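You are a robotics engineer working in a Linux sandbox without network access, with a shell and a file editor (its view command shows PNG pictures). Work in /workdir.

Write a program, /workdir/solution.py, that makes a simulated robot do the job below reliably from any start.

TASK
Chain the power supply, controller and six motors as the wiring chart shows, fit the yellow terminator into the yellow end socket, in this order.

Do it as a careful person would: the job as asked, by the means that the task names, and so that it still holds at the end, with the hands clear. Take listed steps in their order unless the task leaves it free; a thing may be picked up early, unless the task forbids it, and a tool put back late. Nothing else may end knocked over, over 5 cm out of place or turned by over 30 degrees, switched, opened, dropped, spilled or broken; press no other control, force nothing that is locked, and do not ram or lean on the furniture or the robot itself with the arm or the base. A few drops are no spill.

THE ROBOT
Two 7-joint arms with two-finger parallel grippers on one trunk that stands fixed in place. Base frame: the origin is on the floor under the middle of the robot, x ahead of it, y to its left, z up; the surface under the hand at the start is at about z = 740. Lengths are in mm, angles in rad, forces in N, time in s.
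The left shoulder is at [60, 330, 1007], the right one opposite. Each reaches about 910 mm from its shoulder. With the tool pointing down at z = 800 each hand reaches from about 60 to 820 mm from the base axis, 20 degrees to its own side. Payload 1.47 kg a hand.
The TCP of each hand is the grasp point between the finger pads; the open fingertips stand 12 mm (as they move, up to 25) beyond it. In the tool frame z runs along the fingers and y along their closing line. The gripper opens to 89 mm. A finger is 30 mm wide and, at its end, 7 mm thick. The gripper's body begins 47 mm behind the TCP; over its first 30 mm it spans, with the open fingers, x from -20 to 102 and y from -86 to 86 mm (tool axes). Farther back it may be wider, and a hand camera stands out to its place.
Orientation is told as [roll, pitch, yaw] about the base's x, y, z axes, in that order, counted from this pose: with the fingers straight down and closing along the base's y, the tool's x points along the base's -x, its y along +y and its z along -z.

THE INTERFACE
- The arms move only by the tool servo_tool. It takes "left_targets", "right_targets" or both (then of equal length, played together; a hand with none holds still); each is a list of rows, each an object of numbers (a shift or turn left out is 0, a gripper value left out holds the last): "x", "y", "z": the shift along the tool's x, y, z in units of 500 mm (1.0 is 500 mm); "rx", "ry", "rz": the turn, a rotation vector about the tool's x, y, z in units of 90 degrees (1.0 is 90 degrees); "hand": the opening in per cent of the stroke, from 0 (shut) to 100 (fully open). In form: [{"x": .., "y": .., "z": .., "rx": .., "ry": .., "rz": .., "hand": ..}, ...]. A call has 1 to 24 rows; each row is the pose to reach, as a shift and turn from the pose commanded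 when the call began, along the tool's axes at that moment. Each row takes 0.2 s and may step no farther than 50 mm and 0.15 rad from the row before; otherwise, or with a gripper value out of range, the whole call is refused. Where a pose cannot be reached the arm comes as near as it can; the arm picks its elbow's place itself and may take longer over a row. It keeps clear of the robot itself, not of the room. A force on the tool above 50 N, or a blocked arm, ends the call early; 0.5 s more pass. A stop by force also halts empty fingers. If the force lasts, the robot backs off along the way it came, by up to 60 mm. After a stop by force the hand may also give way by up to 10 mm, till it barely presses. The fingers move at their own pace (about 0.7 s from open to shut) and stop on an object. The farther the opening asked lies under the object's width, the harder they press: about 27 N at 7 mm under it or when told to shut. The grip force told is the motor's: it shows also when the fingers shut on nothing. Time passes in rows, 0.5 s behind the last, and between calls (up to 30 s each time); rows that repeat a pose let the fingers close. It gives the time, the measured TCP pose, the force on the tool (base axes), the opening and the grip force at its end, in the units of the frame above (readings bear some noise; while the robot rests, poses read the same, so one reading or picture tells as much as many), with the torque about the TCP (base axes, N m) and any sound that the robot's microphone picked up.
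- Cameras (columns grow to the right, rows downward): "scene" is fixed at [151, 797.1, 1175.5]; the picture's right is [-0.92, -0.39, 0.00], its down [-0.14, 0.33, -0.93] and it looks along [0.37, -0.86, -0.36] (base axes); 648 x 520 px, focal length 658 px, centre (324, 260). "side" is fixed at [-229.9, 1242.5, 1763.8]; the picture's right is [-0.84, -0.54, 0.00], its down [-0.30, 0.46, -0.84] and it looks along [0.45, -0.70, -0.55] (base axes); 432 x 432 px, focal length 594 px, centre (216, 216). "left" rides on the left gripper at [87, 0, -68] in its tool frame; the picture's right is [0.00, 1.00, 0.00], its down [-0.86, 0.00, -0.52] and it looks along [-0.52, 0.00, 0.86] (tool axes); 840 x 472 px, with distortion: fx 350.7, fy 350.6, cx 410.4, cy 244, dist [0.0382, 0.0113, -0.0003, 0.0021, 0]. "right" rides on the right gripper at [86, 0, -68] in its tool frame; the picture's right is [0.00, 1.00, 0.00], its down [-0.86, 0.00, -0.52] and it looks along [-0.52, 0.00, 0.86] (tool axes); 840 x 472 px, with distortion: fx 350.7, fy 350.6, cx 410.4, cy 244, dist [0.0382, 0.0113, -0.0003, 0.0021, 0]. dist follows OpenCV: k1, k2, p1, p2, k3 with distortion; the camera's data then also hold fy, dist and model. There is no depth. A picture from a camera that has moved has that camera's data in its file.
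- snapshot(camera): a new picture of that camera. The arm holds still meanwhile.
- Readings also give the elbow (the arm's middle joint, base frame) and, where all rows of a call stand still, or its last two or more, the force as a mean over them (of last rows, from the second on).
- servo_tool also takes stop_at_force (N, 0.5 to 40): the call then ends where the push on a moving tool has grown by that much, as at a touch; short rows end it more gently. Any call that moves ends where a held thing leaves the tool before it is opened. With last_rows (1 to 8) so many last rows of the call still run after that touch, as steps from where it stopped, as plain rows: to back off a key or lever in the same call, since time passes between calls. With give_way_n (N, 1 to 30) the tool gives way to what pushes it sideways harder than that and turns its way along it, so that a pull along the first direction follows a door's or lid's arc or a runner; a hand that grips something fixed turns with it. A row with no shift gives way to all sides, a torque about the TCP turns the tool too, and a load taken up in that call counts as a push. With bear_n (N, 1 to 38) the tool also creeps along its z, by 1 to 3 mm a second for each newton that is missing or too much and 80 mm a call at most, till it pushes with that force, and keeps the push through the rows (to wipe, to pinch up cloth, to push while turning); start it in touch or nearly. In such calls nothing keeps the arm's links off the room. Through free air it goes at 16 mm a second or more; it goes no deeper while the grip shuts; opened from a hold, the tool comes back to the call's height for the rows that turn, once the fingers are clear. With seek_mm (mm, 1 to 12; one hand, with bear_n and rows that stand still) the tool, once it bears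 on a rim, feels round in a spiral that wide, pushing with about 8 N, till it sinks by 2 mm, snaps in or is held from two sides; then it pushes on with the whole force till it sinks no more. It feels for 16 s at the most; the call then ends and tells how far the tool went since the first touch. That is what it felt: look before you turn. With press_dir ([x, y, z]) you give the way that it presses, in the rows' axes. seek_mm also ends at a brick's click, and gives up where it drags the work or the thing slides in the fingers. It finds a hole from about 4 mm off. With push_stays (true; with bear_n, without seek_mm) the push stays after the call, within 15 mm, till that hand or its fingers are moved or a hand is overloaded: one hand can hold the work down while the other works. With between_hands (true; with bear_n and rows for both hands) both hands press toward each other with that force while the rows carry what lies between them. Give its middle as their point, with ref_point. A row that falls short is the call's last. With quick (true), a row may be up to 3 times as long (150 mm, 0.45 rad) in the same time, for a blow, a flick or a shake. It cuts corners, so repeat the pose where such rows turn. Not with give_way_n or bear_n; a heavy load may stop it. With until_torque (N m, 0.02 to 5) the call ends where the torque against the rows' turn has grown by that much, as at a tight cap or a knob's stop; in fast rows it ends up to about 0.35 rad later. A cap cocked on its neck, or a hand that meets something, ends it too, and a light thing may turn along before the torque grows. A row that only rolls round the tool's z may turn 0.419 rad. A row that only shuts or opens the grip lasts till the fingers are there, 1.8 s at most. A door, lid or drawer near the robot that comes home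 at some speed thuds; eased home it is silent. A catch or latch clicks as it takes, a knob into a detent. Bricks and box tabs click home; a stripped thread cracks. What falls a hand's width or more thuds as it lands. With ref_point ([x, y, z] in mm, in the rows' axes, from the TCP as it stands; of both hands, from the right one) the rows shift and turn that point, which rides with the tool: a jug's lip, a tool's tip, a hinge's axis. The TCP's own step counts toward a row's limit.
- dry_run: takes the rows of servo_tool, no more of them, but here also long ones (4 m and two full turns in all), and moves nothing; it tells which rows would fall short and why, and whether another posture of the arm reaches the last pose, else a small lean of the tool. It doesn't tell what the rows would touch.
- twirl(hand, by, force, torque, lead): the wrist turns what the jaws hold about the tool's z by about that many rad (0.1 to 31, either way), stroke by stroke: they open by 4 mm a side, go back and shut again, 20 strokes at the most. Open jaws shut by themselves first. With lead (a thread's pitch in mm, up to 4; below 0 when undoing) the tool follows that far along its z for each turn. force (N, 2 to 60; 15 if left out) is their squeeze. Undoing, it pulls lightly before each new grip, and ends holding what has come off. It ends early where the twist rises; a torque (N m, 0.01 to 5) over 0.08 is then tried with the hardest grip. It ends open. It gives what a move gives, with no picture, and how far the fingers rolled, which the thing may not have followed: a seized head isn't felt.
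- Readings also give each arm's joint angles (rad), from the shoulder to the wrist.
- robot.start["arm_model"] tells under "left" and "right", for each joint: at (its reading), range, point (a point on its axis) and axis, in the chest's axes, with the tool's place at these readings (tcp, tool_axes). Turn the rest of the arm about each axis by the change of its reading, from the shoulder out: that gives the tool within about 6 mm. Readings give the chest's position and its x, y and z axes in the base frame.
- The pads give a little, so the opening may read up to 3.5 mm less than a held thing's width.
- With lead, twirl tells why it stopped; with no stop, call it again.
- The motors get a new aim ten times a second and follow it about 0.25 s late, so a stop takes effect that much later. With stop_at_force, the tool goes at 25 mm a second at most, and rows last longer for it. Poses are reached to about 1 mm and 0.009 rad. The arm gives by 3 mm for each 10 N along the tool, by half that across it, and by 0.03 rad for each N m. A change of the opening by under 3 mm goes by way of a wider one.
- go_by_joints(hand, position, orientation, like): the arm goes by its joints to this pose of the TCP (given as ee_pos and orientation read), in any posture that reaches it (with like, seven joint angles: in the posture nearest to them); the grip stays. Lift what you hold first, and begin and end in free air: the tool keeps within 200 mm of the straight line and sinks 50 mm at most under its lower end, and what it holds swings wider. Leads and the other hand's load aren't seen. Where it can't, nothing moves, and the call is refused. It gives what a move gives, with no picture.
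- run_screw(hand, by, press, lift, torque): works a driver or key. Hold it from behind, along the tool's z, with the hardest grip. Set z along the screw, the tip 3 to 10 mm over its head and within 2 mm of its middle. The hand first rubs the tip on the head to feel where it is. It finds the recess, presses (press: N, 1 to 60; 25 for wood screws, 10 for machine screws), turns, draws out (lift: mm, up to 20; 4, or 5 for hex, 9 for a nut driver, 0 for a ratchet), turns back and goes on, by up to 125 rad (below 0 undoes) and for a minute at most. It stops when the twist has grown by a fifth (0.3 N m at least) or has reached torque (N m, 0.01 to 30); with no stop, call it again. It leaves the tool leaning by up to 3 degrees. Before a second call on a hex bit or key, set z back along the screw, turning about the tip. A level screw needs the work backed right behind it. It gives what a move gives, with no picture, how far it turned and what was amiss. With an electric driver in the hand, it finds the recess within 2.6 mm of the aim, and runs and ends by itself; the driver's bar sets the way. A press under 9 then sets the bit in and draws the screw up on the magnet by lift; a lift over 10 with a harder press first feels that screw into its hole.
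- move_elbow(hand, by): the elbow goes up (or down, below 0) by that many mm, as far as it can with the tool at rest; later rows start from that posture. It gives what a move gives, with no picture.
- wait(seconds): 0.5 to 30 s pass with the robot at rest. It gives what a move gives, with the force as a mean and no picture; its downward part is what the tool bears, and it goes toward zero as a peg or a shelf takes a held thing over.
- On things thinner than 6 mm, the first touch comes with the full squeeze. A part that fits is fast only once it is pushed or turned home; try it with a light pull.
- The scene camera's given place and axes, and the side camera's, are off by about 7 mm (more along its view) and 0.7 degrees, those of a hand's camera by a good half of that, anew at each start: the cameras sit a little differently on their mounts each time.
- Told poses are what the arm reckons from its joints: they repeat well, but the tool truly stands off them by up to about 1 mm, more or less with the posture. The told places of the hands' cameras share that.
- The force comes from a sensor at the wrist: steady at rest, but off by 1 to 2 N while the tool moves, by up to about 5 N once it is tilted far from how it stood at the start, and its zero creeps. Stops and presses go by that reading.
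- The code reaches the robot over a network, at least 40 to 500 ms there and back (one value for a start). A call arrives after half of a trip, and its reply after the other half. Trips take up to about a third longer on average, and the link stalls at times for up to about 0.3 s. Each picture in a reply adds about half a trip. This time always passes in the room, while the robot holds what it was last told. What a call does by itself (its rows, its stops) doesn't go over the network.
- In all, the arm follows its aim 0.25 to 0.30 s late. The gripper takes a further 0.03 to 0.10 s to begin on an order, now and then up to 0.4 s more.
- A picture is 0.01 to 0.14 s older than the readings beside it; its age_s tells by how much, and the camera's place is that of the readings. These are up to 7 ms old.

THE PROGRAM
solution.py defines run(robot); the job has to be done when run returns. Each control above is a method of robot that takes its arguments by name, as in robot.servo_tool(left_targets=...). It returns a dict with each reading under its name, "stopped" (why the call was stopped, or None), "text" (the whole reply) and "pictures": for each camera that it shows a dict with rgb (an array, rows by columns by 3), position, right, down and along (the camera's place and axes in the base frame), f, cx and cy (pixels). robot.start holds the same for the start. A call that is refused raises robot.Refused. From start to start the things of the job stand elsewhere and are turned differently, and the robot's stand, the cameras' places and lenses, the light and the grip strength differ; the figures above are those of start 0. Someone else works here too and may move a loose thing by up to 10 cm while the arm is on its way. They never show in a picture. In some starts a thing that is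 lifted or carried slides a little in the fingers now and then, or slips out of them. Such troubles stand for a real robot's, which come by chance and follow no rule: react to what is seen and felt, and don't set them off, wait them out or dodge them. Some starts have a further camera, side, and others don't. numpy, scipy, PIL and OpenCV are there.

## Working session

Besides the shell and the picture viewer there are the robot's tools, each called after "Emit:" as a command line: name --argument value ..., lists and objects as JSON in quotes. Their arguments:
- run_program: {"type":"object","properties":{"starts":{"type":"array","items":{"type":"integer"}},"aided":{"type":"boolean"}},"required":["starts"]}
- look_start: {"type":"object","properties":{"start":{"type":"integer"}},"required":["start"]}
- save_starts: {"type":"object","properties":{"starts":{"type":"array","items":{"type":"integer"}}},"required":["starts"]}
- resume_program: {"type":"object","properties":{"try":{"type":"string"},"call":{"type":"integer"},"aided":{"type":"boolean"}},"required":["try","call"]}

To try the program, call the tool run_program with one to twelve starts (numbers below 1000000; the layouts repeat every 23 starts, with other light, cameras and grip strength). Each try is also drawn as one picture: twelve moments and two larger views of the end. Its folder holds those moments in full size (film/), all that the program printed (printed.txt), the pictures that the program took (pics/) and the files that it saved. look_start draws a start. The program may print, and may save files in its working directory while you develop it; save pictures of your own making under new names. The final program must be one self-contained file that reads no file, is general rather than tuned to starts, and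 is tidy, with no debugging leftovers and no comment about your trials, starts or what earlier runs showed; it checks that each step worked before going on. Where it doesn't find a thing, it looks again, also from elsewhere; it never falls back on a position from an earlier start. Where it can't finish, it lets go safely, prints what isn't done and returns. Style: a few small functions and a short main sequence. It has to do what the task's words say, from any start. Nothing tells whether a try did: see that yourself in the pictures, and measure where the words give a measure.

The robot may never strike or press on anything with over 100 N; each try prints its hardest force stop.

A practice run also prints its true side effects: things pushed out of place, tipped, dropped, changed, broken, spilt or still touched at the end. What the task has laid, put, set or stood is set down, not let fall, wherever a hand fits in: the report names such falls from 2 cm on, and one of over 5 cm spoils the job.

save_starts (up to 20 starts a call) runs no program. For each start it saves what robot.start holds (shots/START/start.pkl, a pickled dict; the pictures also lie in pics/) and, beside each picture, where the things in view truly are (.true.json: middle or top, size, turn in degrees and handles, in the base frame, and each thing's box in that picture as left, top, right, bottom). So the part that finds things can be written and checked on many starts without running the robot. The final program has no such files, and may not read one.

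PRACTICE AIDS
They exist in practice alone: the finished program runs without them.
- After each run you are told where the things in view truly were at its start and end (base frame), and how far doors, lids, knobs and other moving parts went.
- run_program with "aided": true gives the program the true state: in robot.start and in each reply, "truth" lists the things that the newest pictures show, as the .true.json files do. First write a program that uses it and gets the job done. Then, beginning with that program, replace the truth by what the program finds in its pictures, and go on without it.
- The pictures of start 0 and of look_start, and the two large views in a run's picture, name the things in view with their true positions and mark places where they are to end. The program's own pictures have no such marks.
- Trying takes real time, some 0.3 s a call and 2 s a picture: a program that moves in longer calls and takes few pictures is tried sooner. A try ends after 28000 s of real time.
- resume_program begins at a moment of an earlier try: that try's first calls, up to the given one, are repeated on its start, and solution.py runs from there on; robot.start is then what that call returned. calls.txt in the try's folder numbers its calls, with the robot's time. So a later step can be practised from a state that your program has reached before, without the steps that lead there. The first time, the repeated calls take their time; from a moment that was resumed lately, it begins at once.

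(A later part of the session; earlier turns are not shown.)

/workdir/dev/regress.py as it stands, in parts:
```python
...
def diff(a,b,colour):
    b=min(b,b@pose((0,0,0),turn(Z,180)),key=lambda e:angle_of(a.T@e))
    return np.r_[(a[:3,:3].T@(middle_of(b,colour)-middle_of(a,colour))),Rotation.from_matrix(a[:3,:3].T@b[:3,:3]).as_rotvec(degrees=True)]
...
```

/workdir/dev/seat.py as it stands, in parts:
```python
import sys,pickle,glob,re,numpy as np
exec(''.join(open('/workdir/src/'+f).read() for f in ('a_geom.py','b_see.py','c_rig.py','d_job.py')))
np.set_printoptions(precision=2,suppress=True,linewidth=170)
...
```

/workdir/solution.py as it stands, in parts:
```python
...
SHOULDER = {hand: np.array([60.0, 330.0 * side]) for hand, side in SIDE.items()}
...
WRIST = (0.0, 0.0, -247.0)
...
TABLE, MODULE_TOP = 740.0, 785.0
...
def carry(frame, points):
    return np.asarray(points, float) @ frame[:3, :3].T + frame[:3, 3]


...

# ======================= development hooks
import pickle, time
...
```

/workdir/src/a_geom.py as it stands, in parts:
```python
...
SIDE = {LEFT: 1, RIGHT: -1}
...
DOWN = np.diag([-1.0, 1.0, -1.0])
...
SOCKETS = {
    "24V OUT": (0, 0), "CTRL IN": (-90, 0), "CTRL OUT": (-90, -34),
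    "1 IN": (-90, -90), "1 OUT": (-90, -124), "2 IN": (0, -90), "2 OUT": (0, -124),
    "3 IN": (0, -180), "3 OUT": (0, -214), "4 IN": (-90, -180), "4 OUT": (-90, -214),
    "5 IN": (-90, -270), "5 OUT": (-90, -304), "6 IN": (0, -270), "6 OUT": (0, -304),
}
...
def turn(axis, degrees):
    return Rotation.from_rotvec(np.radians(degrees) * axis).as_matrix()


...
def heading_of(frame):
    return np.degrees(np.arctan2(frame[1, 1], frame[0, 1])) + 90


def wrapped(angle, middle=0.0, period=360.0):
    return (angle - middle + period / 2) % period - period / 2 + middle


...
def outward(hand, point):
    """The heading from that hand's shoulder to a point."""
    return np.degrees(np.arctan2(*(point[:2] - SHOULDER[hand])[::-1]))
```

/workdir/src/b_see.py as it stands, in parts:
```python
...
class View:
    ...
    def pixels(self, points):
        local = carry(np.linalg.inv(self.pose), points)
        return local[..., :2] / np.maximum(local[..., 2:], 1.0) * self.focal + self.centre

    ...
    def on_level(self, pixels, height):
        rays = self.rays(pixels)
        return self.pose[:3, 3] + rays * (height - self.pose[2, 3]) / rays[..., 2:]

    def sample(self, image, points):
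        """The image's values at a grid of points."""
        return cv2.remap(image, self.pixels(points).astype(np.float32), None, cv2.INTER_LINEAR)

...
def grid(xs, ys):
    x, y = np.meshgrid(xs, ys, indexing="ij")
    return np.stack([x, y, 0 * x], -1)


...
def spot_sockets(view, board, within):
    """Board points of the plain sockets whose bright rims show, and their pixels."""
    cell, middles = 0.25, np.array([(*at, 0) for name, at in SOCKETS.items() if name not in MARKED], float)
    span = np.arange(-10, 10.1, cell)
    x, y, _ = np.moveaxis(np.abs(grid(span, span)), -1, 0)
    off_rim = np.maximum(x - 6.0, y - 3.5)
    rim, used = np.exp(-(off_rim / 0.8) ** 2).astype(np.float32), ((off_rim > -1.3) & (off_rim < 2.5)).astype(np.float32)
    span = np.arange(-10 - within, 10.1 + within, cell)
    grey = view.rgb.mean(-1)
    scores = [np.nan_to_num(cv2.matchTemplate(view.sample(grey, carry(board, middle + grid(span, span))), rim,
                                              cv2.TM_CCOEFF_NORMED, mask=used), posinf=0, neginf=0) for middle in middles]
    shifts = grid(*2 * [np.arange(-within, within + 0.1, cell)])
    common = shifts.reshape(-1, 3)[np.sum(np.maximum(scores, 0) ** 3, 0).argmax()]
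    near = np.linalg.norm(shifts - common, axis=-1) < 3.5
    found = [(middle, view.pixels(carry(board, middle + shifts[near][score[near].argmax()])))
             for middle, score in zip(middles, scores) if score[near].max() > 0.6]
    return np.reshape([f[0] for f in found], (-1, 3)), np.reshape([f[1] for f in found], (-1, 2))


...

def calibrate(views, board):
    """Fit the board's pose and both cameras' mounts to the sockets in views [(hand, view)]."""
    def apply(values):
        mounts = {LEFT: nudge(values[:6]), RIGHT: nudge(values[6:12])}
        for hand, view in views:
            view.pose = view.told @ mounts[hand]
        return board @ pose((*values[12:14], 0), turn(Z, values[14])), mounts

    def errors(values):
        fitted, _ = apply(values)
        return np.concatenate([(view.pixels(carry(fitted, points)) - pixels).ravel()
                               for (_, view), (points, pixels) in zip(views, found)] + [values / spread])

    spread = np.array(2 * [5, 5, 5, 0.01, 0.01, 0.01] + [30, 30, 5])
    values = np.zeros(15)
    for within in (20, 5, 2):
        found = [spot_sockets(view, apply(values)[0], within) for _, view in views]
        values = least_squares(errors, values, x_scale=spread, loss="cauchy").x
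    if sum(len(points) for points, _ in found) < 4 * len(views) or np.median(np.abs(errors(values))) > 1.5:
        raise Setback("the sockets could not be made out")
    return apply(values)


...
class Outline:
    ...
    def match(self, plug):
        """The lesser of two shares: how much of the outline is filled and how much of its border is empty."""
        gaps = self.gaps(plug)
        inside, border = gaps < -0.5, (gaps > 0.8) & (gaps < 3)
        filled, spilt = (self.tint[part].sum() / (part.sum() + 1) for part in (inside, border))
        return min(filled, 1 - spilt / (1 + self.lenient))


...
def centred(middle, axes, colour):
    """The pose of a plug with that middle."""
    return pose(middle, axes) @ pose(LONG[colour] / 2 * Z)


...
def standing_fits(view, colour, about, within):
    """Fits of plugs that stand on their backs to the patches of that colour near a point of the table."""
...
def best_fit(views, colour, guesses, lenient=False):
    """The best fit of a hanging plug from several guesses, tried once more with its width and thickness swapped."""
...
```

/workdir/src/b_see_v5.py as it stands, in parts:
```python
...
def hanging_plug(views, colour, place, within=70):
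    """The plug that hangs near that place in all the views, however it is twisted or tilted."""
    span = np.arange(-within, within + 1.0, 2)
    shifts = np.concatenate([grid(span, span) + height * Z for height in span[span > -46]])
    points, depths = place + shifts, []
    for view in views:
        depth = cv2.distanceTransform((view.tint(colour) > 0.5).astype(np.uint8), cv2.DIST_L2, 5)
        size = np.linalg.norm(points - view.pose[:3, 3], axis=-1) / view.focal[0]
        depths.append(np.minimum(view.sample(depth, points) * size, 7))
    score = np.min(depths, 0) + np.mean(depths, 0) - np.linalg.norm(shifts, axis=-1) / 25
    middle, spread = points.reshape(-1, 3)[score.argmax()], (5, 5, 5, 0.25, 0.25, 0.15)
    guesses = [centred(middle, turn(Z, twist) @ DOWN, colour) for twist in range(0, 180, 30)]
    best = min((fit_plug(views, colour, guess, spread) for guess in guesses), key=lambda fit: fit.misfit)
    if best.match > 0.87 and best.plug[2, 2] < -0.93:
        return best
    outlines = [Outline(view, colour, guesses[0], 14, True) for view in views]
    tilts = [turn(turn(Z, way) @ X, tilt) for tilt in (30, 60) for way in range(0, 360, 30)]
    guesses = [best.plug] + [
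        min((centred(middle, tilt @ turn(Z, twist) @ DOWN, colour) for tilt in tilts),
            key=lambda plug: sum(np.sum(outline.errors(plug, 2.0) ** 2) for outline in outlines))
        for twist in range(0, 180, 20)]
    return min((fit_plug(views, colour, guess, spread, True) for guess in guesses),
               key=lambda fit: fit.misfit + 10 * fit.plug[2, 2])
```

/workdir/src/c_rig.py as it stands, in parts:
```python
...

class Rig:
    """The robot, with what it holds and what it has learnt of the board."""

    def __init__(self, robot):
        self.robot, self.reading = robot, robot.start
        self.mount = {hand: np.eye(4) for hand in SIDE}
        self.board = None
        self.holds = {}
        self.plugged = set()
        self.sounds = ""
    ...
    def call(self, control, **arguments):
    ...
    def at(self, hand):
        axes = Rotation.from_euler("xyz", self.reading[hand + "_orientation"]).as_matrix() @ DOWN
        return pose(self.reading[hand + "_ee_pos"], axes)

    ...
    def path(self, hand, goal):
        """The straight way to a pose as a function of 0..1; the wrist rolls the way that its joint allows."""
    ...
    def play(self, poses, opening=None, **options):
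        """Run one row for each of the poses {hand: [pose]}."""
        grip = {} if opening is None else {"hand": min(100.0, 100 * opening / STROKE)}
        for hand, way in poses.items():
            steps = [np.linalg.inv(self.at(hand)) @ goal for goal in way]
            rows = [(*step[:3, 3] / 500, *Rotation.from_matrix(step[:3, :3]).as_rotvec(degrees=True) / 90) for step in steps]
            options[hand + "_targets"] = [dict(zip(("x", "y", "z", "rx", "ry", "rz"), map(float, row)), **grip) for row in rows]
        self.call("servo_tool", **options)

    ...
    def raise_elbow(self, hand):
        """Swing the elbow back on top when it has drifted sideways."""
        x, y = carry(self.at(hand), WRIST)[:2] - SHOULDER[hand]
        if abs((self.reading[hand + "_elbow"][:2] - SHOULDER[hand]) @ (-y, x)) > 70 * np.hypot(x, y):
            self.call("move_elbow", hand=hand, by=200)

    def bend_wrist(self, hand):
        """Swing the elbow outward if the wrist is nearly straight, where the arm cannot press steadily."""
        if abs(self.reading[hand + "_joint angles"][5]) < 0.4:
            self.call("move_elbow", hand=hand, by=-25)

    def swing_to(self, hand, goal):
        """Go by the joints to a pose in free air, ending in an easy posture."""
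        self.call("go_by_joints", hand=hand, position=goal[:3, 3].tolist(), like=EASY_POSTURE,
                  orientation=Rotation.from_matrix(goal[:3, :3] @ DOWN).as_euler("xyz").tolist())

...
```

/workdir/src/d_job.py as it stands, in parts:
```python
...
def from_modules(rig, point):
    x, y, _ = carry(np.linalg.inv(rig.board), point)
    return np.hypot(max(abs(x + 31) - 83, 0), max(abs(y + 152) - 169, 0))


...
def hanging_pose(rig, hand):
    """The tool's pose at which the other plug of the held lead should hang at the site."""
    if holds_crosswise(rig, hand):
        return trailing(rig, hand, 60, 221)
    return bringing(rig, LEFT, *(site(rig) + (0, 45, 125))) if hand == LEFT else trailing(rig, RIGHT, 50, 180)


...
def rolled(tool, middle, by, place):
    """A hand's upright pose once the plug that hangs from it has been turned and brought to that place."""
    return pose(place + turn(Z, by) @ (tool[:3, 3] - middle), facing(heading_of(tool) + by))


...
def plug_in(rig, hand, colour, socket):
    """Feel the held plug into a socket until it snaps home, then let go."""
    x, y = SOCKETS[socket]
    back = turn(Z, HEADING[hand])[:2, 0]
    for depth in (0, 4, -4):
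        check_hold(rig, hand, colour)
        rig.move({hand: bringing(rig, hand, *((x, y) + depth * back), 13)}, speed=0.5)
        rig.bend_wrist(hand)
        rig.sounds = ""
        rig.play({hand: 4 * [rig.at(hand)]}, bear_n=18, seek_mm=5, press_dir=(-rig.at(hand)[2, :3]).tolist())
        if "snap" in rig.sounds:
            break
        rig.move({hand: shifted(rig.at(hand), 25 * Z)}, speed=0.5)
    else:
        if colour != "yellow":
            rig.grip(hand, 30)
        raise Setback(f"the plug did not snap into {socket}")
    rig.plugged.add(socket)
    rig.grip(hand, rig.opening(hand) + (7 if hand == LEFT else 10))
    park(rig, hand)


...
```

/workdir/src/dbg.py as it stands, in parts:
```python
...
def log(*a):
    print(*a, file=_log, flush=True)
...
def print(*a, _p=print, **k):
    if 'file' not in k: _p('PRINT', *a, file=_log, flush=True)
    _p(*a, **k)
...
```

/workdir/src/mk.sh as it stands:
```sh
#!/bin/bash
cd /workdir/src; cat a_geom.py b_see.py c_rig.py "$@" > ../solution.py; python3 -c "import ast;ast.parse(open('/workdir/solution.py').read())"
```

```bash
cd /workdir/runs; python3 - <<'E'
import re,glob,collections
n=0
for f in sorted(glob.glob('/workdir/runs/03[2]*/log.txt')+glob.glob('/workdir/runs/028*/log.txt')):
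    step=None
    L=[x for x in open(f).read().split('\n')]
    for i,l in enumerate(L):
        if l.startswith('>>'): step=l.split()[1]
        m=re.match(r'  #(\d+) t(\d+) move_ (.) \(([-\d]+),([-\d]+),([-\d]+)\) w[\d.]+ F(\d+) q (.*)',l)
        if m and int(m[6])<800 and step=='pick_up':
            print(f.split('/')[3]); print('\n'.join(x[:130] for x in L[i-2:i+2])); n+=1
            if n>3: raise SystemExit
E
grep -n -B6 -A3 'F[5-9][0-9]\|force' 032_start56/log.txt | cut -c1-170 | head -40
```

```text
028_start3
  #268 t556 servo r (493,-264,804) w15.8 F1 q -0.1 0.1 0.2 2.4 -2.2 0.0 2.2  
  #269 t560 servo r (488,-241,792) w15.8 F0 q -0.9 1.3 0.8 1.6 -2.9 -1.0 1.0  
  #270 t562 move_ r (487,-241,792) w15.8 F0 q -0.6 1.0 0.3 1.7 -2.3 -1.1 0.6  
  #271 t563 servo r (488,-241,767) w15.8 F0 q -0.6 1.1 0.3 1.6 -2.3 -1.1 0.5  
028_start32
  #556 t1307 servo r (437,-348,791) w29.9 F0 q -0.1 0.6 -0.5 2.2 1.1 1.6 -2.9  
  #557 t1308 servo r (437,-347,766) w29.9 F1 q -0.1 0.6 -0.4 2.2 1.1 1.5 -2.9  
  #558 t1310 move_ r (436,-348,765) w29.9 F1 q -0.3 0.6 -0.3 2.2 1.0 1.4 -2.9  
  #559 t1312 servo r (436,-348,765) w16.1 F1 q -0.3 0.6 -0.3 2.2 1.0 1.4 -2.9  
028_start39
  #548 t1159 servo r (438,-301,836) w30.0 F0 q 0.1 0.4 -0.6 2.3 1.1 1.6 -2.8  
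  #549 t1161 servo r (437,-301,791) w30.0 F1 q 0.1 0.5 -0.6 2.3 1.2 1.5 -2.9  
  #550 t1162 move_ r (437,-301,791) w30.0 F1 q -0.0 0.5 -0.4 2.3 1.1 1.5 -2.8  
  #551 t1164 servo r (437,-300,766) w30.0 F1 q -0.0 0.6 -0.4 2.2 1.2 1.5 -2.9  
028_start6
  #228 t511 servo r (535,-230,797) w15.8 F1 q -0.4 0.4 0.7 2.2 -0.4 0.7 -1.1  
  #229 t513 servo r (536,-229,770) w15.8 F1 q -0.4 0.5 0.6 2.2 -0.4 0.6 -1.1  
  #230 t514 move_ r (536,-230,771) w15.8 F1 q -0.3 0.4 0.5 2.2 -0.3 0.6 -1.2  
  #231 t516 servo r (536,-229,771) w39.9 F1 q -0.3 0.4 0.5 2.2 -0.3 0.6 -1.1  
309-  #231 t501 go_by r (400,-400,1080) w26.0 F1 q -0.1 -0.5 -0.1 2.1 -0.1 1.4 -0.1  
310-  #232 t503 servo l (414,107,854) w12.0 F1 q 0.5 -0.1 0.1 2.7 -1.4 0.3 -1.3  
311->> plug_in left blue 1 OUT #232
312-   pic 046l
313-held left off [0.2 0.  0.3] rot [-0.6 -0.1  0. ] blue at [425.6 107.3 830.7] yaw 0 tilt 1 match 93
314-  #234 t506 servo l (435,108,830) w12.0 F1 q 0.5 0.0 0.1 2.6 -1.5 0.3 -1.2  
315:  #235 t508 move_ l (430,111,812) w12.0 F5 q -0.3 0.1 0.9 2.6 -1.5 0.4 -1.2 stopped (left hand): the force on the tool passed its limit at 62 N (t 
316-  #236 t525 servo l (433,117,812) w12.0 F7 q -0.3 0.1 0.9 2.6 -1.6 0.4 -1.2  
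317-SEEK left [ 2.7  5.2 13. ] 17s 
318-  #237 t527 servo l (435,119,835) w12.0 F1 q -0.3 -0.0 0.8 2.6 -1.4 0.3 -1.4  
```

```bash
cd /workdir/src; cp c_rig.py c_rig_v7.py; cp d_job.py d_job_v7.py; python3 - <<'E'
s=open('c_rig.py').read()
a=s.index('    def bend_wrist'); b=s.index('    def swing_to')
s=s[:a]+s[b:]
s=s.replace('''        """Swing the elbow back on top when it has drifted sideways."""
        x, y = carry(self.at(hand), WRIST)[:2] - SHOULDER[hand]
        if abs((self.reading[hand + "_elbow"][:2] - SHOULDER[hand]) @ (-y, x)) > 70 * np.hypot(x, y):
            self.call("move_elbow", hand=hand, by=200)
''','''        """Swing the elbow back on top when it has drifted sideways, provided the tool is well clear of the work."""
        x, y = carry(self.at(hand), WRIST)[:2] - SHOULDER[hand]
        drift = abs((self.reading[hand + "_elbow"][:2] - SHOULDER[hand]) @ (-y, x)) / np.hypot(x, y)
        if drift > 70 and self.at(hand)[2, 3] > MODULE_TOP + 95:
            self.call("move_elbow", hand=hand, by=200)
''')
open('c_rig.py','w').write(s)
s=open('d_job.py').read()
s=s.replace("        rig.bend_wrist(hand)\n","")
open('d_job.py','w').write(s)
E
./mk.sh d_job.py; cd ..; wc solution.py; awk 'length>130' solution.py | wc -l; awk 'length>120' solution.py | wc -l; python3 -m pyflakes solution.py 2>&1 | head; python3 - <<'E'
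import ast,re
s=open('/workdir/solution.py').read()
t=ast.parse(s)
names=[n.name for n in ast.walk(t) if isinstance(n,(ast.FunctionDef,ast.ClassDef))]+[x.id for n in t.body if isinstance(n,ast.Assign) for tg in n.targets for x in ast.walk(tg) if isinstance(x,ast.Name)]
print([n for n in names if len(re.findall(r'\b'+n+r'\b',s))<2])
print(re.findall(r'\n\n\n\n+',s))
E
grep -n '#' solution.py
```

```text
  999  6069 47381 solution.py
1
17
python3.13: No module named pyflakes
['run']
[]
22:# Board frame: origin in the supply's socket, x away from the robot, y to its left, z up.
31:# The chart's links: the lead's colour, the socket that the right hand plugs, the one that the left hand plugs
32:# after it, and where the left hand waits meanwhile (from the first socket).
41:# Plug frame: origin on the body's front face, z toward the tip, y across its width.
44:TONGUE = (2.5, 5.0, 4.0)  # half sizes
49:# Balls (x, y, z, radius) that cover a hand and its camera, in the tool's frame.
66:# ---------------------------------------------------------------- geometry
113:# ---------------------------------------------------------------- seeing
388:# ---------------------------------------------------------------- moving
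485:# ---------------------------------------------------------------- places and grips
627:# ---------------------------------------------------------------- the steps
775:    if match < 0.2 and holds_crosswise(rig, holder):  # the lead may leave the fingers on their other side
```

```bash
cd /workdir/src; for f in a_geom.py b_see.py c_rig.py d_job.py; do awk -v f=$f 'length>120{print f":"NR": "$0}' $f; done
```

```text
a_geom.py:50: HAND = np.array([(0, 0, 8, 22), (0, 0, -25, 28), (0, 35, -65, 28), (0, -35, -65, 28), (-40, 0, -97, 20), (0, 0, -110, 45),
b_see.py:78:     rim, used = np.exp(-(off_rim / 0.8) ** 2).astype(np.float32), ((off_rim > -1.3) & (off_rim < 2.5)).astype(np.float32)
b_see.py:82:                                               cv2.TM_CCOEFF_NORMED, mask=used), posinf=0, neginf=0) for middle in middles]
b_see.py:241:         fits = [fit for fit in standing_fits(view, colour, about, within) if fit.match > 0.3 and fit.misfit < least] or fits
b_see.py:265:     upright_fit = best_fit(views, colour, [centred(middle, turn(Z, twist) @ DOWN, colour) for twist in range(0, 180, 30)])
c_rig.py:47:         now = wrapped(heading_of(start), outward(hand, start[:3, 3]) + SIDE[hand] * np.degrees(wrist + twist * np.cos(bend)))
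c_rig.py:58:             rows = [(*step[:3, 3] / 500, *Rotation.from_matrix(step[:3, :3]).as_rotvec(degrees=True) / 90) for step in steps]
c_rig.py:59:             options[hand + "_targets"] = [dict(zip(("x", "y", "z", "rx", "ry", "rz"), map(float, row)), **grip) for row in rows]
c_rig.py:70:             self.play({hand: [path((done + part) / calls) for part in eased] for hand, path in paths.items()}, **options)
d_job.py:49:     """How much is in the way of the fingers and the hand at a lying plug; one that shows over the modules is plugged in."""
d_job.py:53:     if x > 190 or x > 90 and abs(y + 152) < 215 or not to_modules * from_modules(rig, view.on_level(view.pixels(middle), MODULE_TOP)):
d_job.py:57:     to_loops = min((np.hypot(max(abs(x + 45 - sx) - 90, 0), y - sy) for sx, sy in map(SOCKETS.get, rig.plugged)), default=200)
d_job.py:100:     return np.diff(wrapped(np.array([heading_of(rig.at(holder)), heading_of(hanging_pose(rig, holder))]), -40 * SIDE[holder]))[0]
d_job.py:104:     """The least margin (mm or degrees) that a grasp in the air leaves to the other hand, things and the arms' limits."""
d_job.py:127:     changes = [(reluctance + abs(by) / 200 + np.linalg.norm(place - spot) / 120, by, place) for by in rolls for place in places]
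d_job.py:130:         holder_poses = [rolled(tool, middle, each, place) for each in np.linspace(by, home if abs(home - by) > 60 else by, 7)]
d_job.py:490:     """Do a step, going on from wherever a setback leaves things, or afresh if that keeps failing; says whether it was done."""
```

```bash
cd /workdir/src; python3 - <<'E'
def sub(f,pairs):
    s=open(f).read()
    for a,b in pairs:
        assert s.count(a)==1,(f,a)
        s=s.replace(a,b)
    open(f,'w').write(s)
sub('a_geom.py',[('''HAND = np.array([(0, 0, 8, 22), (0, 0, -25, 28), (0, 35, -65, 28), (0, -35, -65, 28), (-40, 0, -97, 20), (0, 0, -110, 45),
                 (0, 0, -160, 45), (0, 0, -210, 55), (0, 0, -260, 60), (90, 0, -76, 25), (62, 0, -105, 18)])''',
'''HAND = np.array([(0, 0, 8, 22), (0, 0, -25, 28), (0, 35, -65, 28), (0, -35, -65, 28), (-40, 0, -97, 20),
                 (0, 0, -110, 45), (0, 0, -160, 45), (0, 0, -210, 55), (0, 0, -260, 60),
                 (90, 0, -76, 25), (62, 0, -105, 18)])''')])
sub('b_see.py',[('''    rim, used = np.exp(-(off_rim / 0.8) ** 2).astype(np.float32), ((off_rim > -1.3) & (off_rim < 2.5)).astype(np.float32)
''','''    rim, used = np.float32(np.exp(-(off_rim / 0.8) ** 2)), np.float32((off_rim > -1.3) & (off_rim < 2.5))
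'''),
('''    scores = [np.nan_to_num(cv2.matchTemplate(view.sample(grey, carry(board, middle + grid(span, span))), rim,
                                              cv2.TM_CCOEFF_NORMED, mask=used), posinf=0, neginf=0) for middle in middles]
''','''    cuts = [view.sample(grey, carry(board, middle + grid(span, span))) for middle in middles]
    scores = [np.nan_to_num(cv2.matchTemplate(cut, rim, cv2.TM_CCOEFF_NORMED, mask=used), posinf=0, neginf=0)
              for cut in cuts]
'''),
('''        fits = [fit for fit in standing_fits(view, colour, about, within) if fit.match > 0.3 and fit.misfit < least] or fits
''','''        standing = standing_fits(view, colour, about, within)
        fits = [fit for fit in standing if fit.match > 0.3 and fit.misfit < least] or fits
'''),
('''    upright_fit = best_fit(views, colour, [centred(middle, turn(Z, twist) @ DOWN, colour) for twist in range(0, 180, 30)])
''','''    guesses = [centred(middle, turn(Z, twist) @ DOWN, colour) for twist in range(0, 180, 30)]
    upright_fit = best_fit(views, colour, guesses)
''')])
sub('c_rig.py',[('''        now = wrapped(heading_of(start), outward(hand, start[:3, 3]) + SIDE[hand] * np.degrees(wrist + twist * np.cos(bend)))
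''','''        by_joints = outward(hand, start[:3, 3]) + SIDE[hand] * np.degrees(wrist + twist * np.cos(bend))
        now = wrapped(heading_of(start), by_joints)
'''),
('''            steps = [np.linalg.inv(self.at(hand)) @ goal for goal in way]
            rows = [(*step[:3, 3] / 500, *Rotation.from_matrix(step[:3, :3]).as_rotvec(degrees=True) / 90) for step in steps]
            options[hand + "_targets"] = [dict(zip(("x", "y", "z", "rx", "ry", "rz"), map(float, row)), **grip) for row in rows]
''','''            options[hand + "_targets"] = [dict(as_row(np.linalg.inv(self.at(hand)) @ goal), **grip) for goal in way]
'''),
('''class Rig:
''','''def as_row(step):
    """A shift and turn in the units of servo_tool."""
    values = (*step[:3, 3] / 500, *Rotation.from_matrix(step[:3, :3]).as_rotvec(degrees=True) / 90)
    return dict(zip(("x", "y", "z", "rx", "ry", "rz"), map(float, values)))


class Rig:
'''),
('''            self.play({hand: [path((done + part) / calls) for part in eased] for hand, path in paths.items()}, **options)
''','''            parts = (done + eased) / calls
            self.play({hand: [path(part) for part in parts] for hand, path in paths.items()}, **options)
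''')])
sub('d_job.py',[('''    """How much is in the way of the fingers and the hand at a lying plug; one that shows over the modules is plugged in."""
''','''    """How much is in the way of the hand at a lying plug; one that shows over the modules is plugged in."""
'''),
('''    if x > 190 or x > 90 and abs(y + 152) < 215 or not to_modules * from_modules(rig, view.on_level(view.pixels(middle), MODULE_TOP)):
''','''    over_modules = not to_modules or not from_modules(rig, view.on_level(view.pixels(middle), MODULE_TOP))
    if over_modules or x > 190 or x > 90 and abs(y + 152) < 215:
'''),
('''    to_loops = min((np.hypot(max(abs(x + 45 - sx) - 90, 0), y - sy) for sx, sy in map(SOCKETS.get, rig.plugged)), default=200)
''','''    to_loops = min((np.hypot(max(abs(x + 45 - sx) - 90, 0), y - sy) for sx, sy in map(SOCKETS.get, rig.plugged)),
                   default=200)
'''),
('''    return np.diff(wrapped(np.array([heading_of(rig.at(holder)), heading_of(hanging_pose(rig, holder))]), -40 * SIDE[holder]))[0]
''','''    now, home = (wrapped(heading_of(tool), -40 * SIDE[holder]) for tool in (rig.at(holder), hanging_pose(rig, holder)))
    return home - now
'''),
('''    """The least margin (mm or degrees) that a grasp in the air leaves to the other hand, things and the arms' limits."""
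''','''    """The least margin (mm or degrees) that a grasp in the air leaves to the other hand, things and arm limits."""
'''),
('''    changes = [(reluctance + abs(by) / 200 + np.linalg.norm(place - spot) / 120, by, place) for by in rolls for place in places]
''','''    changes = [(reluctance + abs(by) / 200 + np.linalg.norm(place - spot) / 120, by, place)
               for by, place in product(rolls, places)]
'''),
('''        holder_poses = [rolled(tool, middle, each, place) for each in np.linspace(by, home if abs(home - by) > 60 else by, 7)]
''','''        sweep = np.linspace(by, home if abs(home - by) > 60 else by, 7)
        holder_poses = [rolled(tool, middle, each, place) for each in sweep]
'''),
('''    """Do a step, going on from wherever a setback leaves things, or afresh if that keeps failing; says whether it was done."""
''','''    """Do a step, going on from where a setback leaves things, or afresh if that keeps failing; true if it was done."""
''')])
E
./mk.sh d_job.py; cd ..; awk 'length>120' solution.py; wc -l solution.py; cp solution.py dev/solution_033.py
python3 - <<'E'
import importlib.util, pickle, glob, numpy as np
def load(p):
    s=open(p).read()
    if '# ======================= development' in s: s=s[:s.index('# ======================= development')]
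    g={}; exec(s,g); return g
new,old=load('/workdir/solution.py'),load('/workdir/dev/solution_032.py')
fs=sorted(glob.glob('/workdir/runs/032_start56/00[1-6]?.pkl'))
P=[pickle.load(open(f,'rb')) for f in fs]
for g in (old,new):
    views=[('left' if f[-5]=='l' else 'right',g['View'](p['pic'],p['mount'])) for f,p in zip(fs,P)]
    b,m=g['calibrate'](views,P[0]['board']); print(b[:3,3],m['left'][:3,3])
E
```

```text
1014 solution.py
[536.67027757 231.73077239 785.        ] [-1.5508515  -1.1120413  -6.48530644]
[536.67027757 231.73077239 785.        ] [-1.5508515  -1.1120413  -6.48530644]
```

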